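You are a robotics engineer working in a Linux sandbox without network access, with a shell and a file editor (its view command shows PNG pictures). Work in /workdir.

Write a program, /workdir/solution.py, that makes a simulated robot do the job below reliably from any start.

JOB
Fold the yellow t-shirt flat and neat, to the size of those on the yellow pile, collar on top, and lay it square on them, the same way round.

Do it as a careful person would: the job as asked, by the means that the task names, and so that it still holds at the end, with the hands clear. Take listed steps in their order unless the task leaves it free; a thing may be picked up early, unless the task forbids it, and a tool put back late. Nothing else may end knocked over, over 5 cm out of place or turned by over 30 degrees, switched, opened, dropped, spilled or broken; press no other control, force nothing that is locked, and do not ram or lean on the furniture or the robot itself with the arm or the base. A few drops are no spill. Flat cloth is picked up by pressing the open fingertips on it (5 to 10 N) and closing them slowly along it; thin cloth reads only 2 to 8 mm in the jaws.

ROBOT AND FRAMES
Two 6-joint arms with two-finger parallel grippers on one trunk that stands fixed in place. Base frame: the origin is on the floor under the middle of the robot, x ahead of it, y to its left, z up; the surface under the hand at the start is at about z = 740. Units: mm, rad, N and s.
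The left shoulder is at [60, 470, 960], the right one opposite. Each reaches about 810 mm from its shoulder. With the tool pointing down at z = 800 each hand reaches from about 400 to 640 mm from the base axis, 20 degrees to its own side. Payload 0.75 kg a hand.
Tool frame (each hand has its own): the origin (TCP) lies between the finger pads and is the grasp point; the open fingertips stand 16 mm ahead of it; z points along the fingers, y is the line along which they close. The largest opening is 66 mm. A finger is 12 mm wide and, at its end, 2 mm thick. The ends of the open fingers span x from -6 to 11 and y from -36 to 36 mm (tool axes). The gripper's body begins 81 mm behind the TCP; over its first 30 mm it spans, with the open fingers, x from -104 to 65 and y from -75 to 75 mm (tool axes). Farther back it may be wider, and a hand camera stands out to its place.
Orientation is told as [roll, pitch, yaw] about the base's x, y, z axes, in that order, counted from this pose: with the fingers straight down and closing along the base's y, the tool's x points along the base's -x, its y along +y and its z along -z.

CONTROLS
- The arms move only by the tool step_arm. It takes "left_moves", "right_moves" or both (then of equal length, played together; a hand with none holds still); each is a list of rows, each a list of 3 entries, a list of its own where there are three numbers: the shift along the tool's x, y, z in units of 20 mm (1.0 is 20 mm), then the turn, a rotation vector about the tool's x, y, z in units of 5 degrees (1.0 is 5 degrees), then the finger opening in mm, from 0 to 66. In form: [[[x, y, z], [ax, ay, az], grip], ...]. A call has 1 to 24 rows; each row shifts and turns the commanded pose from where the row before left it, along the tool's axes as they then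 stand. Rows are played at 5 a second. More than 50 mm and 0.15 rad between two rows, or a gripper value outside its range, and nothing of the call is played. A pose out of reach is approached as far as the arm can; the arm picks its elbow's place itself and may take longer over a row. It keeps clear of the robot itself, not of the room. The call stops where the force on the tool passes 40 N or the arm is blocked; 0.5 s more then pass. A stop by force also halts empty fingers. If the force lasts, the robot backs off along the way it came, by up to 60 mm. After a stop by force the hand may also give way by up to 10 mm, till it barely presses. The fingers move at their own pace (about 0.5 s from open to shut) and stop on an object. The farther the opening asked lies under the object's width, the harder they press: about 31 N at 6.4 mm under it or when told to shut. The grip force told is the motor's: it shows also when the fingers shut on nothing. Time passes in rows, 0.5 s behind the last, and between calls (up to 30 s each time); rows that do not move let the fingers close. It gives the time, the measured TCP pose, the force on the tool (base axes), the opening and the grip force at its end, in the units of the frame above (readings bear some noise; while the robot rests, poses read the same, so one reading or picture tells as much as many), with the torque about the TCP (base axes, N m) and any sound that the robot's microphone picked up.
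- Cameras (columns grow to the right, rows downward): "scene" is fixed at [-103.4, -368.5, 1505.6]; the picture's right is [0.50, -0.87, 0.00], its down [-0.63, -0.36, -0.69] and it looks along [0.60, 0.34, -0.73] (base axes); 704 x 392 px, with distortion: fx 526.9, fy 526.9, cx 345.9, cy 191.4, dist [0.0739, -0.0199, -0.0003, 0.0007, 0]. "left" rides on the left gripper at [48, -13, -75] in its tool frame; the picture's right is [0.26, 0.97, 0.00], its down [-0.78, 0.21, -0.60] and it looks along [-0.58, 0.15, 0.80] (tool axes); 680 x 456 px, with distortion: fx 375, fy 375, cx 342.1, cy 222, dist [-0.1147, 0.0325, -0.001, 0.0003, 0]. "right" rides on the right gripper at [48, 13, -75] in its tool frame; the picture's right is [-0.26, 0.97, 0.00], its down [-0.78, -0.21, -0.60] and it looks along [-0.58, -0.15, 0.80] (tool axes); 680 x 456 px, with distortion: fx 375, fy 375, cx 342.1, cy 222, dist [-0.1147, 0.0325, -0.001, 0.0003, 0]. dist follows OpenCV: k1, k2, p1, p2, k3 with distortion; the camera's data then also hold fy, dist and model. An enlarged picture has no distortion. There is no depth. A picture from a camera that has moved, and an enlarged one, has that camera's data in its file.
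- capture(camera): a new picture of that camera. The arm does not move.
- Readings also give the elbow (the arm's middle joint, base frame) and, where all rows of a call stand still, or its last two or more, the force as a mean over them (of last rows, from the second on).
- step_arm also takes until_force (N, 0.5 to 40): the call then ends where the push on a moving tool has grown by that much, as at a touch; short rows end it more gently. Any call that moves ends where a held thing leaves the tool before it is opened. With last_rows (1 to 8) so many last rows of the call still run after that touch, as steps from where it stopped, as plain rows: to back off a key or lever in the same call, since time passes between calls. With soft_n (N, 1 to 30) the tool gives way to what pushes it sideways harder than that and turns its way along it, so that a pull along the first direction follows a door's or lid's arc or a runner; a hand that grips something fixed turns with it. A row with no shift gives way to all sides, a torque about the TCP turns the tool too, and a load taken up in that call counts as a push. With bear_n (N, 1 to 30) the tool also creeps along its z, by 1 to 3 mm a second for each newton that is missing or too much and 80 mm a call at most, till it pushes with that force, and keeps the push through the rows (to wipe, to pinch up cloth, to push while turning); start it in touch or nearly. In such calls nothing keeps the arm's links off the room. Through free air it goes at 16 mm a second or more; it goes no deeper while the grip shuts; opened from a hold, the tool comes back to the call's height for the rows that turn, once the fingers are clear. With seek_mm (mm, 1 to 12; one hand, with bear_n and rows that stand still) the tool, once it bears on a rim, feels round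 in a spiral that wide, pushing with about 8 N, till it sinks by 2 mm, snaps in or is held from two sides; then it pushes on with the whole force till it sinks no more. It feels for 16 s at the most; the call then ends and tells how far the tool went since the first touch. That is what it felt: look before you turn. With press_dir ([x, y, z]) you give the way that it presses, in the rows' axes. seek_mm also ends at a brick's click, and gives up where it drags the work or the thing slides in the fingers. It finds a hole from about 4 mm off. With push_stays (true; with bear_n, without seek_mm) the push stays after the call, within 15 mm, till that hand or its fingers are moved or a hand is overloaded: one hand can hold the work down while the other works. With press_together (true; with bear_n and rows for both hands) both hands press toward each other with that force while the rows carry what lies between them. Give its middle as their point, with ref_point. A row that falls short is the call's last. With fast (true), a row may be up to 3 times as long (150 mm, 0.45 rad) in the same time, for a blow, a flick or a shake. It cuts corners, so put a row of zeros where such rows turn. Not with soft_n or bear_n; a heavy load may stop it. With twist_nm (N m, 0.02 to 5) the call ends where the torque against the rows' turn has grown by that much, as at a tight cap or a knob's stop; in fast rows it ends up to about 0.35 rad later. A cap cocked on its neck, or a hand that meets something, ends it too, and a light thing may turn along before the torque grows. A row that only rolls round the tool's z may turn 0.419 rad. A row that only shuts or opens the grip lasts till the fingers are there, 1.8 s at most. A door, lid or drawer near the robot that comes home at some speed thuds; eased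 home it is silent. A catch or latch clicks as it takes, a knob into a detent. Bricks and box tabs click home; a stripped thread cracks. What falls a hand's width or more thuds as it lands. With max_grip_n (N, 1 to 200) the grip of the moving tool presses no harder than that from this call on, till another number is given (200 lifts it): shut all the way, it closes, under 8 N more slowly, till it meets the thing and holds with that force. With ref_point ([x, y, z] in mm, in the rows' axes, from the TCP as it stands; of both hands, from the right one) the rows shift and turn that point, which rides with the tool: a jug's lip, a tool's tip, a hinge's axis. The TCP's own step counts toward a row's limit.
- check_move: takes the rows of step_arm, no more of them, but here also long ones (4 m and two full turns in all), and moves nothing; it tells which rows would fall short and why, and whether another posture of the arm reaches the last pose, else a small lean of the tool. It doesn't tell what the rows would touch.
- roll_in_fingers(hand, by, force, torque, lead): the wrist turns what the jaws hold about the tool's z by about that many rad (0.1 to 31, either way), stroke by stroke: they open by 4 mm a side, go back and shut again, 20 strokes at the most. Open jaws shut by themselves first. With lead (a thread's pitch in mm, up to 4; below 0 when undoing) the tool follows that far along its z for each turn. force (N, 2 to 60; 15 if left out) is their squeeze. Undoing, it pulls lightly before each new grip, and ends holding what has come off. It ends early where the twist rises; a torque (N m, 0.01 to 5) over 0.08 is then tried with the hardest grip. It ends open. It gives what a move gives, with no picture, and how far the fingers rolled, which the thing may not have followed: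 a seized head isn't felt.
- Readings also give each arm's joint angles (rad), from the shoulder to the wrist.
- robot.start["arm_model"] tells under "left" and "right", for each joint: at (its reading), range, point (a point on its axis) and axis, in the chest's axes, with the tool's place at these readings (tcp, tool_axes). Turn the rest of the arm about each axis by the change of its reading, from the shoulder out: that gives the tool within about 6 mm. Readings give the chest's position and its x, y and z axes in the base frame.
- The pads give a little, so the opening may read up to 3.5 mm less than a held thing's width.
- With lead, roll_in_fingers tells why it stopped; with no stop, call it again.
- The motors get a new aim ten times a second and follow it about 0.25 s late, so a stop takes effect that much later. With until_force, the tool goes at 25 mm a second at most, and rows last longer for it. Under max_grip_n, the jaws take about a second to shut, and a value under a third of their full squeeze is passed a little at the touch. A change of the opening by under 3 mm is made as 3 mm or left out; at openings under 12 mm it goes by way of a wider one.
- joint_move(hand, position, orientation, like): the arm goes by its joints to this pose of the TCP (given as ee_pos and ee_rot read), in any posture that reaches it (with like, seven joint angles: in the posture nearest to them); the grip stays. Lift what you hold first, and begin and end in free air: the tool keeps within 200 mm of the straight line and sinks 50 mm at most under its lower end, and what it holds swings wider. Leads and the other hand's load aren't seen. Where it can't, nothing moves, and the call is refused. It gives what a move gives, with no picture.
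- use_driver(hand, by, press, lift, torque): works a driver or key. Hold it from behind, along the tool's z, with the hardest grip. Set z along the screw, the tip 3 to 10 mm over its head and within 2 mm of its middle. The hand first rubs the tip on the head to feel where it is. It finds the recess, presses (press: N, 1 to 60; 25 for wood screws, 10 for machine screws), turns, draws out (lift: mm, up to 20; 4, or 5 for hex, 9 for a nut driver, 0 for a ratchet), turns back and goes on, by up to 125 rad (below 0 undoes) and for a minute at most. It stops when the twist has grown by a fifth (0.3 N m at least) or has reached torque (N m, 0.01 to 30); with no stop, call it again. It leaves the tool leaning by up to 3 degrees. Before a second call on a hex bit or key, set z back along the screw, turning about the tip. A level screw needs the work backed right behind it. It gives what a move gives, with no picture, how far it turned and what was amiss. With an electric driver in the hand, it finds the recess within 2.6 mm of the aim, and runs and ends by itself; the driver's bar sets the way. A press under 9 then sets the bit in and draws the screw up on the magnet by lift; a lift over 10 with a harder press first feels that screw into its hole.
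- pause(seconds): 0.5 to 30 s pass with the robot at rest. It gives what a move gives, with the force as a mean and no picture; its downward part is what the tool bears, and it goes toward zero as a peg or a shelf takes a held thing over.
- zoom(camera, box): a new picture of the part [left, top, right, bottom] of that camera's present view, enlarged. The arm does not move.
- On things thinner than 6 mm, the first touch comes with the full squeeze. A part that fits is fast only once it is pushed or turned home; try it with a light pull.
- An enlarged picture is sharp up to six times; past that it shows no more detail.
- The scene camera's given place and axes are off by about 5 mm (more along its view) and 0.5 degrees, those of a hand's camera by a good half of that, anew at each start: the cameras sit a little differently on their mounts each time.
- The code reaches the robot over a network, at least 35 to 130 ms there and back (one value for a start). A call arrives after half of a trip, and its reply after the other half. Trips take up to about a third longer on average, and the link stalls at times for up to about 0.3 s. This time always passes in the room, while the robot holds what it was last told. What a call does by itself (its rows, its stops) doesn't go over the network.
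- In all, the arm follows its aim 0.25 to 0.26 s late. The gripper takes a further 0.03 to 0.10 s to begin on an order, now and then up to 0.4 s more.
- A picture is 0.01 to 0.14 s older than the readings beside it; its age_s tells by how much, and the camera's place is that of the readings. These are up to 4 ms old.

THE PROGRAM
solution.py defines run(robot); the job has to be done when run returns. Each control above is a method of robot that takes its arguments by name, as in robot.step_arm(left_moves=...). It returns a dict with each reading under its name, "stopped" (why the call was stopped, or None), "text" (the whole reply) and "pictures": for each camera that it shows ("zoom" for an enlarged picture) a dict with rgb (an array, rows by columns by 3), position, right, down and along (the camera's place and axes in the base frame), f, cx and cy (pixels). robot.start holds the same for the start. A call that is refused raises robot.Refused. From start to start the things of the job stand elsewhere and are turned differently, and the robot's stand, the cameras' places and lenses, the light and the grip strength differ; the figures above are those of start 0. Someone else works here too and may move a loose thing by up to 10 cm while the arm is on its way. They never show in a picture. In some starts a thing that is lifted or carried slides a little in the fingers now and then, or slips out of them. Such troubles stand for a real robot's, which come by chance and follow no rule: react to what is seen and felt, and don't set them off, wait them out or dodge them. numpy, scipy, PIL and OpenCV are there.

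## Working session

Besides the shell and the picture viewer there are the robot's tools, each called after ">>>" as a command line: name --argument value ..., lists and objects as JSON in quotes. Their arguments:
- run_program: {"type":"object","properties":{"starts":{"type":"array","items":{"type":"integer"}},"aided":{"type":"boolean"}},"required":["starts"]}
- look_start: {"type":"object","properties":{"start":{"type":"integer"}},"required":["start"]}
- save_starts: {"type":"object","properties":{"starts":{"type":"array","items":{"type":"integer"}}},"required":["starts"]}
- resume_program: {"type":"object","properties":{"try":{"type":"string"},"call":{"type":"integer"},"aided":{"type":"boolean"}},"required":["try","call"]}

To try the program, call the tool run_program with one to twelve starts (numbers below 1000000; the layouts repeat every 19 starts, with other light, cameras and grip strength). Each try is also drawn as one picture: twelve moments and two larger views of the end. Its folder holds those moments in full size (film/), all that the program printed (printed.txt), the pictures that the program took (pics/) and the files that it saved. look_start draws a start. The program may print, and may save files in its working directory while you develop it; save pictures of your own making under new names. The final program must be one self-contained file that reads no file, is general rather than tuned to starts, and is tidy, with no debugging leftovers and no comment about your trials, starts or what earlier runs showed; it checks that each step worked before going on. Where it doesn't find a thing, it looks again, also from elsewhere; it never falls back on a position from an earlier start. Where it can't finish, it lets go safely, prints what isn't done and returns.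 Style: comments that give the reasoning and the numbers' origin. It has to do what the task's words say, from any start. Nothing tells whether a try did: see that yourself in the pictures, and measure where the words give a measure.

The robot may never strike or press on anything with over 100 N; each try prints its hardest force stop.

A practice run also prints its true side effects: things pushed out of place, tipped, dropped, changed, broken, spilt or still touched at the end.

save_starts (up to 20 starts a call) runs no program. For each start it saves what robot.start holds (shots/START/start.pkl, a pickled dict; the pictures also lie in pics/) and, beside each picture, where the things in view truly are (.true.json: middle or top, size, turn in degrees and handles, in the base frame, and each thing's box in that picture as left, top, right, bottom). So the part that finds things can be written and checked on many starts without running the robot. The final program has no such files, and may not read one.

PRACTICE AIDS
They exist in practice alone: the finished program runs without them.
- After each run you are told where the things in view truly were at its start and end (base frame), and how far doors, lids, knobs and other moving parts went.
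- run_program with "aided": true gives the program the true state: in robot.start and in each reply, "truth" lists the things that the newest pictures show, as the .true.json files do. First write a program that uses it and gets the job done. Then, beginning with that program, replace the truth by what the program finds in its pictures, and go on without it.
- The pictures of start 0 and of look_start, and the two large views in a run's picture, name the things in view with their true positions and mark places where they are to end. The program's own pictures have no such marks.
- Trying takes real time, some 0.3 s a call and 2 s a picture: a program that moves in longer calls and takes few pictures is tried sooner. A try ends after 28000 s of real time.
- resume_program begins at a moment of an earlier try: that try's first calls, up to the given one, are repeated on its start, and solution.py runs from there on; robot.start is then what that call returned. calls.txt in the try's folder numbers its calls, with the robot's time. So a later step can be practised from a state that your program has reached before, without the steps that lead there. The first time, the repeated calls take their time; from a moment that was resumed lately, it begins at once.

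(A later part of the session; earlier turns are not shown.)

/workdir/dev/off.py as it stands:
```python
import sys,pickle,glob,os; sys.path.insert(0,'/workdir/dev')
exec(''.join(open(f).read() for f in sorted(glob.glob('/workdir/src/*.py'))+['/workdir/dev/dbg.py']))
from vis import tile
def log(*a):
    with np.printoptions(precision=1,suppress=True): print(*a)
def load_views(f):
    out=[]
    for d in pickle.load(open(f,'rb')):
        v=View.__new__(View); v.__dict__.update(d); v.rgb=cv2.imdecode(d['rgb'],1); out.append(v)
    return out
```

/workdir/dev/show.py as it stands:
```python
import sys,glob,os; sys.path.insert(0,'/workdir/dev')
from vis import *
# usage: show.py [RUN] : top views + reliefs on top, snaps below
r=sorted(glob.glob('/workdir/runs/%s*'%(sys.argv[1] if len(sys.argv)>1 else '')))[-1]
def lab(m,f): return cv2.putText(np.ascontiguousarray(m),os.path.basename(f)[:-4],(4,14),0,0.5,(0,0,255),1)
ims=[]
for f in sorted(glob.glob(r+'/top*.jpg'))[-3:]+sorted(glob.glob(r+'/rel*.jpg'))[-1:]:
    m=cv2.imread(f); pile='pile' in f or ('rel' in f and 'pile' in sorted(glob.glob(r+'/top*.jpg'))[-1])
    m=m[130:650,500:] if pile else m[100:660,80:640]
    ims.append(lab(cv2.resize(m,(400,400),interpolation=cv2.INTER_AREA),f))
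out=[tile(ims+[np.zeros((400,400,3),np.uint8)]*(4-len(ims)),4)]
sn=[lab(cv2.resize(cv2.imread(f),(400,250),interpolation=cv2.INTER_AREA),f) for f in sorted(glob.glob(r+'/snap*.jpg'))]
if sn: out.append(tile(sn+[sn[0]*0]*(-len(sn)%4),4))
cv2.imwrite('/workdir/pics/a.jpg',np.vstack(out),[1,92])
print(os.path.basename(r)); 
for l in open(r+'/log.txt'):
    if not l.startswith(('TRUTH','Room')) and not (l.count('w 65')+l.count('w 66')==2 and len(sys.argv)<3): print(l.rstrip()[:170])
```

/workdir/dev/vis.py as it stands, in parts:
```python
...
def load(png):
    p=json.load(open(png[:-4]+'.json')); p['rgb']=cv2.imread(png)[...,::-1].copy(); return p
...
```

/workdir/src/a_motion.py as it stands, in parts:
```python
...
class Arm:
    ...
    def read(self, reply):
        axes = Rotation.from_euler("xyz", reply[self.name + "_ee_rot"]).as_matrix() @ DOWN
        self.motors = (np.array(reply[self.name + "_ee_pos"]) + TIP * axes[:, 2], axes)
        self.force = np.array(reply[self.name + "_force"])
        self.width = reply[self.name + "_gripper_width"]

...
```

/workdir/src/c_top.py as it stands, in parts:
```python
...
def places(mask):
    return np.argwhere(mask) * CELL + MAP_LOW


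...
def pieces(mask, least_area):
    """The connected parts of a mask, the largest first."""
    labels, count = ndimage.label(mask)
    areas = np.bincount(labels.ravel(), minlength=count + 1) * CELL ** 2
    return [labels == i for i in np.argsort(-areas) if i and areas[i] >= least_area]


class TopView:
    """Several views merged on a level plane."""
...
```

View /workdir/pics/a.jpg

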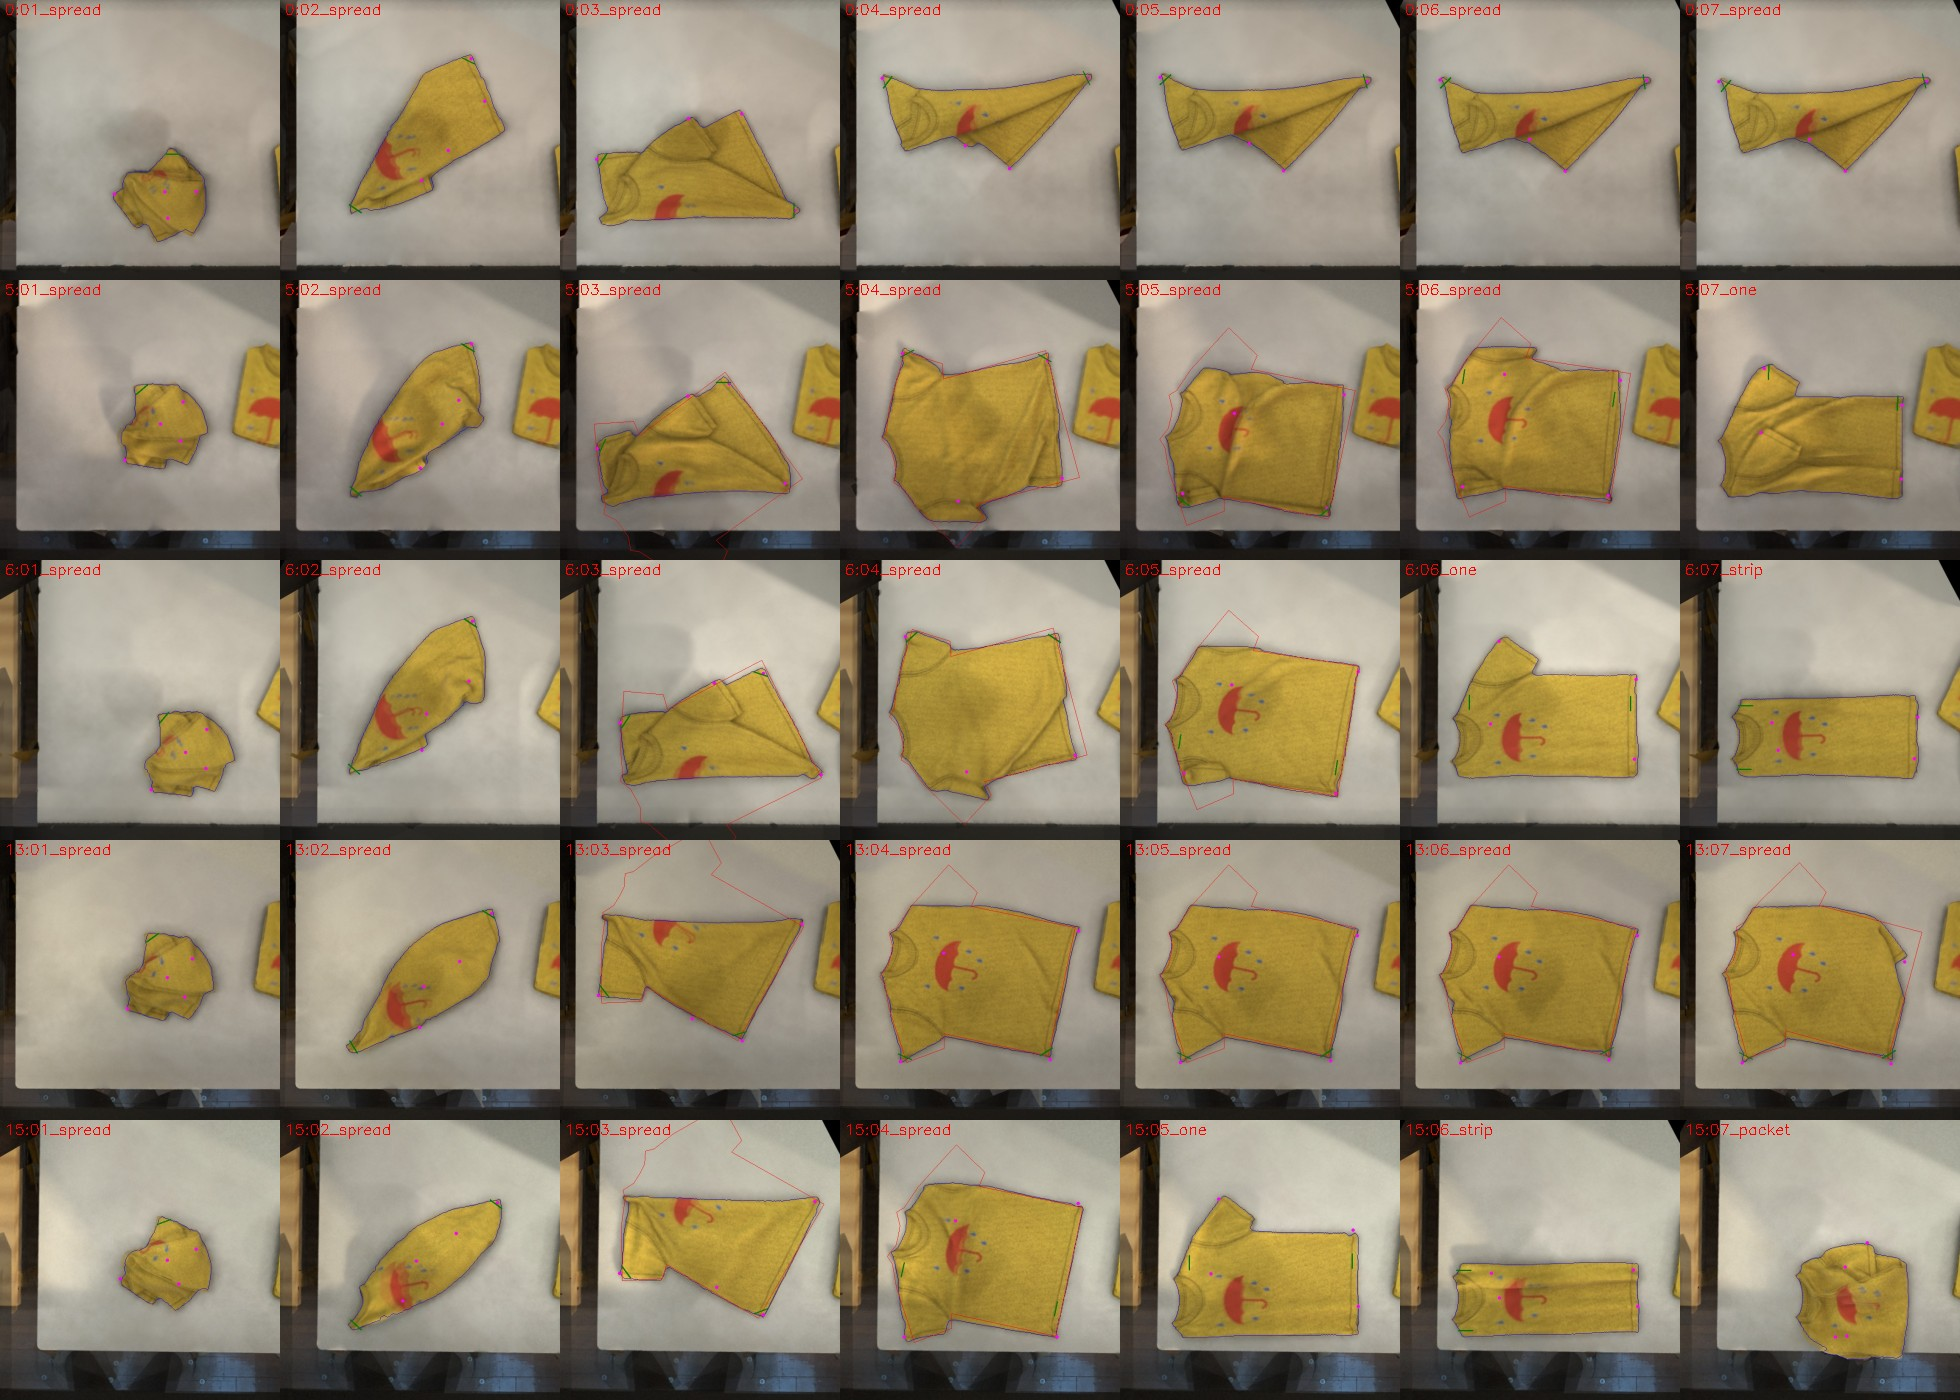

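```bash
cd /workdir; grep -h -E "widths|^d |length" runs/012_start*/log.txt; grep TRUTH runs/022_start5/log.txt runs/020_start5/log.txt; grep -h Room runs/012_start*/log.txt; grep -v TRUTH runs/022_start5/log.txt | cut -c1-190 | head -40; python3 - <<'E'
import json
for s in range(19):
    try:
        t=json.load(open(f'/workdir/shots/{s}/pics/000_scene.true.json'))['things']
        print(s,[(x['name'][:8],x.get('centre') or x.get('middle') or x.get('top'),x.get('yaw_deg',x.get('turn'))) for x in t if 'shirt' in x['name']])
    except Exception as e: print(s,e)
print(t)
E
```

```text
widths [164.0, 168.0, 166.0, 164.0, 174.0]
length 407.38988278762685
d [104.07997983527179, 38.73137273435961]
widths [178.0, 170.0, 166.0, 166.0, 172.0]
length 405.1473656539174
widths [196.0, 190.0, 184.0, 182.0, 182.0]
length 406.98439128845035
runs/022_start5/log.txt:TRUTH packet {'centre': [394.0, 36.0, 754.0], 'corners': [[507.0, -57.0, 753.0], [479.0, 129.0, 754.0], [300.0, 114.0, 763.0], [294.0, -62.0, 747.0]], 'top_z': 782.0, 'own_corners': [[480.0, -43.0, 742.0], [319.0, -52.0, 746.0], [443.0, -3.0, 761.0], [424.0, -5.0, 758.0]], 'lies_open': 0.29, 'neck': [380.0, -72.0, 742.0]}
runs/020_start5/log.txt:TRUTH packet {'centre': [348.0, -115.0, 755.0], 'corners': [[430.0, -189.0, 772.0], [424.0, -15.0, 741.0], [265.0, -7.0, 753.0], [260.0, -199.0, 757.0]], 'top_z': 796.0, 'own_corners': [[396.0, -109.0, 775.0], [310.0, -99.0, 770.0], [407.0, -92.0, 748.0], [359.0, -87.0, 755.0]], 'lies_open': 0.24, 'neck': [340.0, -9.0, 742.0]}
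runs/020_start5/log.txt:TRUTH pile {'centre': [530.0, -388.0, 793.0], 'corners': [[616.0, -285.0, 797.0], [451.0, -275.0, 810.0], [437.0, -475.0, 782.0], [611.0, -470.0, 812.0]], 'top_z': 823.0, 'own_corners': [[600.0, -287.0, 785.0], [480.0, -276.0, 791.0], [588.0, -371.0, 790.0], [540.0, -372.0, 797.0]], 'lies_open': 0.26, 'neck': [520.0, -281.0, 783.0]}
Room(near=174.0, left=240.0, right=-580.0)
Room(near=206.0, left=242.0, right=-580.0)
Room(near=178.0, left=244.0, right=-580.0)
Room(near=214.0, left=242.0, right=-580.0)
Room(near=212.0, left=242.0, right=-580.0)
Room(near=256.0, left=188.0, right=-580.0)
Room(near=210.0, left=240.0, right=-580.0)
Room(near=170.0, left=194.0, right=-580.0)
Room(near=174.0, left=188.0, right=-580.0)
Room(near=210.0, left=240.0, right=-580.0)
Room(near=182.0, left=188.0, right=-580.0)
Room(near=176.0, left=188.0, right=-580.0)
Room(near=210.0, left=240.0, right=-580.0)
MOVE ['left', 'right'] [(array([455.,  62.]), -46.0), (array([309.,  54.]), 46.0)] to [[470, 110, 22], [316, 110, 22]]
  plan cost 1.40 cpu 1.8 [('l', 'off', 0.0, 'z0', array([-0., -0.]), 'z1', array([ 0.1, -0.4])), ('r', 'off', 15.0, 'z0', array([-0., -0.]), 'z1', array([-0.1,  0.2]))]
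  #1 rows 24 t 288.8 real 5 | l at [450  67 822] err [-5  5  2] F [-7  8  1] w 40.0 | r at [308  51 822] err [-1 -3  2] F [-2 -4  1] w 40.0
  #2 rows 2 t 289.8 real 7 | l at [455  63 775] err [ 0  1 10] F [ 1 -2  2] w 40.0 | r at [311  55 772] err [2 1 7] F [0 1 2] w 40.0
  #3 rows 3 t 291.0 real 15 | l at [457  62 746] err [ 2  1 16] F [-9 10 12] w 40.6 | r at [312  55 745] err [ 4  3 12] F [-1  0  5] w 40.0
  #4 rows 1 t 291.8 real 20 | l at [457  62 746] err [ 2  1 16] F [-9  9 11] w 40.6 | r at [312  56 744] err [ 5  3 13] F [-1 -2  6] w 39.7
  #5 rows 1 t 292.5 real 26 | l at [457  62 746] err [ 2  1 16] F [-8  9 12] w 40.6 | r at [312  56 744] err [ 5  3 15] F [-2 -6 10] w 39.7
  #6 rows 8 t 294.7 real 42 | l at [458  58 746] err [ 3 -3 14] F [ 2 -3 10] w 6.1 | r at [315  58 743] err [ 8  5 13] F [5 7 7] w 7.4
  #7 rows 2 t 295.7 real 51 | l at [452  62 750] err [-3  0 -5] F [  8 -10  -2] w 5.8 | r at [313  47 746] err [ 5 -7 -9] F [ 1 -2 -2] w 7.0
  #8 rows 4 t 297.1 real 60 | l at [457  11 808] err [ -8   4 -10] F [ 3 -5 -4] w 5.8 | r at [316   1 810] err [ 2 -4 -8] F [ 6 12 -3] w 7.0
  #10 rows 4 t 298.6 real 71 | l at [463 -45 865] err [ -7  -1 -11] F [ 1 -3 -3] w 5.8 | r at [319 -48 871] err [ 3 -3 -5] F [ 6  9 -2] w 7.0
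  #12 rows 4 t 300.3 real 84 | l at [461 -93 910] err [ -9   0 -16] F [ 0 -2 -4] w 5.4 | r at [321 -96 921] err [ 5 -2 -5] F [ 7  9 -2] w 7.0
  #14 rows 4 t 301.8 real 94 | l at [ 461 -118  939] err [ -9  -3 -14] F [-2  1 -4] w 5.4 | r at [ 318 -124  957] err [ 2 -9  4] F [-2 -5 -2] w 7.0
  #16 rows 4 t 303.3 real 102 | l at [463 -54 887] err [-7 -4 -8] F [  9 -12  -2] w 5.4 | r at [319 -57 899] err [ 3 -7  4] F [-2 -6 -1] w 7.0
  #18 rows 4 t 304.8 real 112 | l at [465  18 826] err [-5  0 -9] F [ 8 -9 -3] w 5.4 | r at [322  12 838] err [ 6 -6  3] F [ -4 -10  -1] w 7.0
  #20 rows 4 t 306.3 real 123 | l at [465  88 768] err [-5 -4 -9] F [ 6 -8 -3] w 5.4 | r at [322  86 780] err [ 6 -6  3] F [ -4 -12   2] w 7.0
  #22 rows 1 t 307.3 real 131 | l at [465 106 756] err [-5 -4 -6] F [ 6 -6 -3] w 5.4 | r at [322 105 766] err [ 6 -5  4] F [ -4 -14   2] w 7.0
  #24 rows 7 t 309.4 real 142 | l at [461 125 865] err [-6  2 -9] F [ 0  0 -5] w 30.4 | r at [313  96 859] err [ -4  -6 -17] F [ 1  2 -4] w 29.8
  #25 rows 15 t 313.8 real 144 | l at [ 478  129 1131] err [0 4 1] F [-5  6 -6] w 65.9 | r at [ 487 -164 1131] err [ -6   5 -12] F [7 8 5] w 65.9
  #28 rows 4 t 315.4 real 148 | l at [ 412  163 1153] err [ 2  1 -4] F [ 7 -9  5] w 65.9 | r at [ 407 -220 1150] err [-3  3 -6] F [6 6 4] w 65.9
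LOOK 1 packet area 41376 red 3824 H [ 3.6 18.3 23.6 26.9 34.2] call 30
0 [('yellow t', [341.0, -113.0, 762.0], None), ('folded y', [367.0, -454.0, 771.0], None)]
1 [('yellow t', [435.0, -70.0, 762.0], None), ('folded y', [511.0, -392.0, 771.0], None), ('folded y', [504.0, -394.0, 750.0], None)]
2 [('yellow t', [464.0, -106.0, 762.0], None), ('folded y', [388.0, -379.0, 771.0], None)]
3 [('yellow t', [363.0, -165.0, 762.0], None), ('folded y', [459.0, -454.0, 771.0], None), ('folded y', [452.0, -456.0, 750.0], None)]
4 [('yellow t', [336.0, -91.0, 762.0], None), ('folded y', [343.0, -504.0, 771.0], None), ('folded y', [346.0, -510.0, 750.0], None)]
5 [('yellow t', [458.0, -106.0, 762.0], None), ('folded y', [522.0, -367.0, 771.0], None), ('folded y', [518.0, -378.0, 750.0], None)]
6 [('yellow t', [345.0, -165.0, 762.0], None), ('folded y', [487.0, -441.0, 771.0], None), ('folded y', [480.0, -443.0, 750.0], None)]
7 [('yellow t', [384.0, -96.0, 762.0], None), ('folded y', [462.0, -498.0, 771.0], None), ('folded y', [457.0, -504.0, 750.0], None)]
8 [('yellow t', [367.0, -153.0, 762.0], None), ('folded y', [360.0, -464.0, 771.0], None), ('folded y', [353.0, -466.0, 750.0], None)]
9 [('yellow t', [301.0, -127.0, 762.0], None), ('folded y', [369.0, -387.0, 771.0], None)]
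10 [('yellow t', [323.0, -136.0, 762.0], None), ('folded y', [334.0, -489.0, 771.0], None), ('folded y', [336.0, -495.0, 750.0], None)]
11 [('yellow t', [335.0, -106.0, 762.0], None), ('folded y', [341.0, -536.0, 771.0], None), ('folded y', [343.0, -539.0, 750.0], None)]
12 [('yellow t', [363.0, -113.0, 762.0], None), ('folded y', [346.0, -441.0, 771.0], None), ('folded y', [348.0, -452.0, 750.0], None)]
13 [('yellow t', [472.0, -122.0, 762.0], None), ('folded y', [529.0, -413.0, 771.0], None), ('folded y', [526.0, -425.0, 750.0], None)]
14 [('yellow t', [439.0, -24.0, 762.0], None), ('folded y', [413.0, -460.0, 771.0], None), ('folded y', [415.0, -465.0, 750.0], None)]
15 [('yellow t', [464.0, -120.0, 762.0], None), ('folded y', [484.0, -454.0, 771.0], None), ('folded y', [481.0, -468.0, 750.0], None)]
16 [('yellow t', [316.0, -34.0, 762.0], None), ('folded y', [408.0, -484.0, 771.0], None), ('folded y', [410.0, -490.0, 750.0], None)]
17 [('yellow t', [407.0, -105.0, 762.0], None), ('folded y', [495.0, -438.0, 771.0], None), ('folded y', [492.0, -451.0, 750.0], None)]
18 [('yellow t', [465.0, -30.0, 762.0], None), ('folded y', [503.0, -366.0, 771.0], None), ('folded y', [505.0, -368.0, 750.0], None)]
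[{'name': 'yellow t-shirt', 'centre': [465.0, -30.0, 762.0], 'corners': [[575.0, -44.0, 750.0], [462.0, 99.0, 745.0], [357.0, -1.0, 755.0], [430.0, -119.0, 756.0]], 'top_z': 805.0, 'own_corners': [[410.0, -31.0, 743.0], [472.0, -27.0, 742.0], [471.0, -100.0, 741.0], [472.0, 93.0, 742.0]], 'lies_open': 0.22, 'neck': [522.0, -17.0, 742.0], 'box': [313, 274, 472, 394]}, {'name': 'folded yellow t-shirt', 'centre': [503.0, -366.0, 771.0], 'size': [189.0, 229.0, 21.0], 'yaw': -78.0, 'tilt': 0, 'foot_top_z': [761.0, 782.0], 'box': [54, 259, 205, 396]}, {'name': 'folded yellow t-shirt', 'centre': [505.0, -368.0, 750.0], 'size': [189.0, 229.0, 21.0], 'yaw': -80.0, 'tilt': 0, 'foot_top_z': [738.0, 762.0], 'box': [201, 268, 206, 314]}]
```

```bash
cd /workdir; python3 dev/show.py 022 >/dev/null
```

```text
(no output)
```

View /workdir/pics/a.jpg

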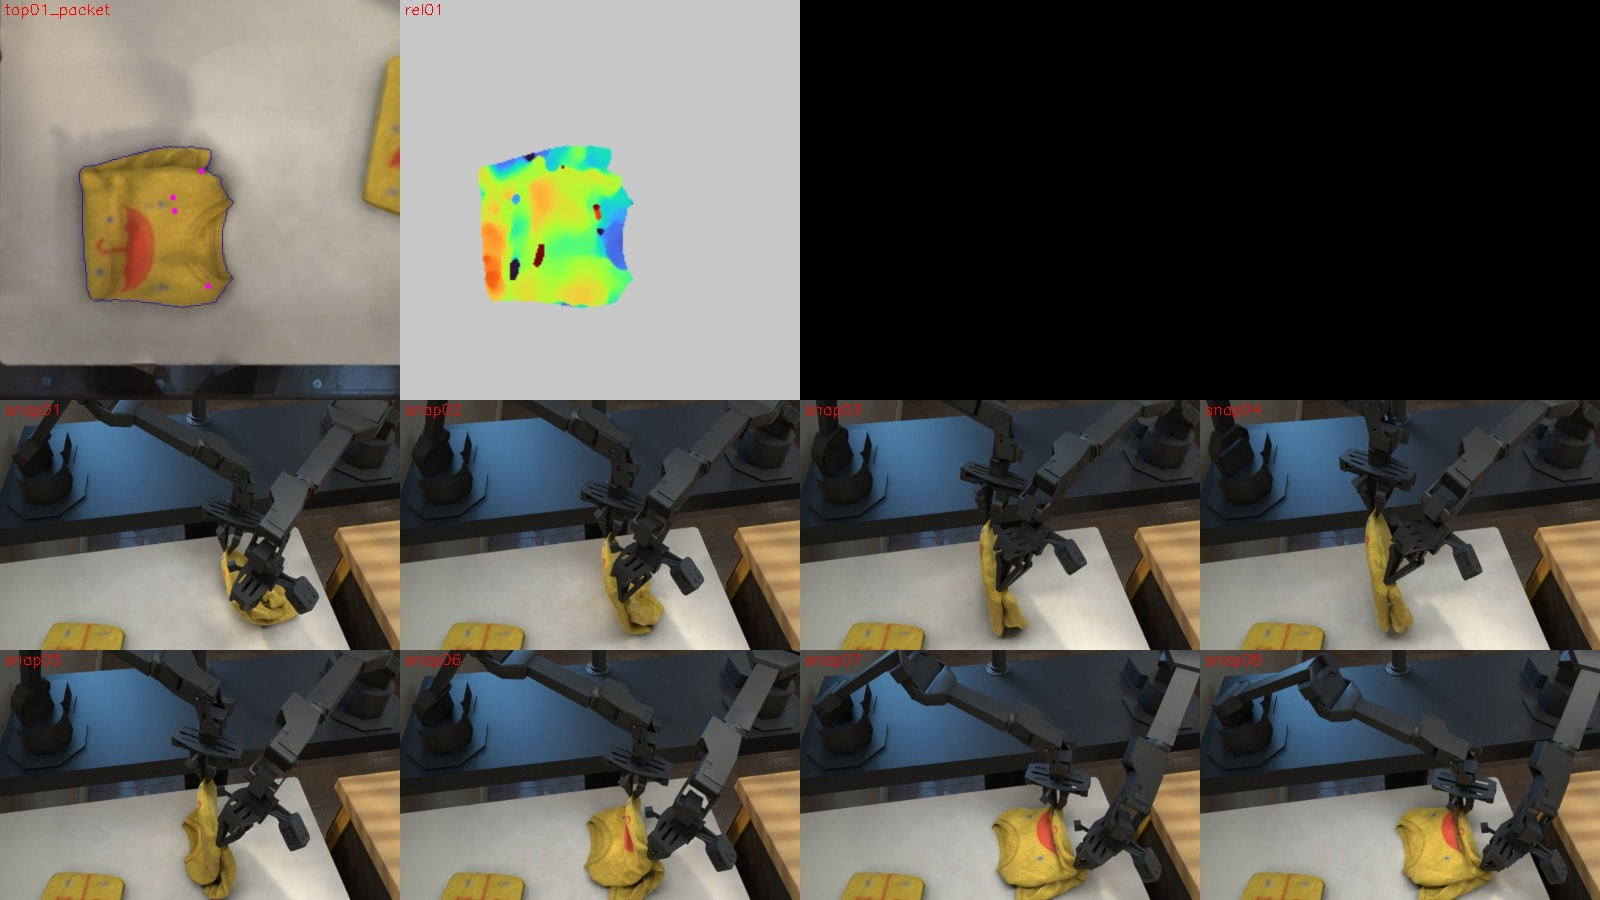

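```bash
cd /workdir; cat > dev/cache.py <<'E'
exec(open('/workdir/dev/off.py').read())
import re,ast
out=[]
for r in sorted(glob.glob('/workdir/runs/012_*')):
    L=open(r+'/log.txt').read().split('\n')
    for i,l in enumerate(L):
        m=re.match(r'LOOK (\d+) (\w+)',l)
        if not m: continue
        t=ast.literal_eval(L[i+1][L[i+1].index('{'):])
        top=TopView(load_views(f'{r}/views{int(m[1]):02d}.pkl'))
        c=[x for x in pieces(top.cloth,8000) if -270<places(x)[:,1].mean()<170]
        if c: out.append(dict(name=r.split('start')[1]+':'+m[1]+m[2][:2],file=glob.glob(f'{r}/top{int(m[1]):02d}*')[0],mask=c[0],red=top.red&c[0],truth=t))
pickle.dump(out,open('/workdir/dev/masks.pkl','wb')); print(len(out))
E
python3 dev/cache.py; python3 - <<'E'
import json
print({s:[(int(x['centre'][0]),int(x['centre'][1]),int(x['yaw']+90)) for x in json.load(open(f'/workdir/shots/{s}/pics/000_scene.true.json'))['things'] if x['name'].startswith('folded') and x['centre'][2]>765][0] for s in range(19)})
E
```

```text
86
{0: (367, -454, 3), 1: (511, -392, -27), 2: (388, -379, 6), 3: (459, -454, -33), 4: (343, -504, 20), 5: (522, -367, -13), 6: (487, -441, -28), 7: (462, -498, -19), 8: (360, -464, -26), 9: (369, -387, 11), 10: (334, -489, 5), 11: (341, -536, 9), 12: (346, -441, 31), 13: (529, -413, -11), 14: (413, -460, 6), 15: (484, -454, -9), 16: (408, -484, 4), 17: (495, -438, -9), 18: (503, -366, 12)}
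```

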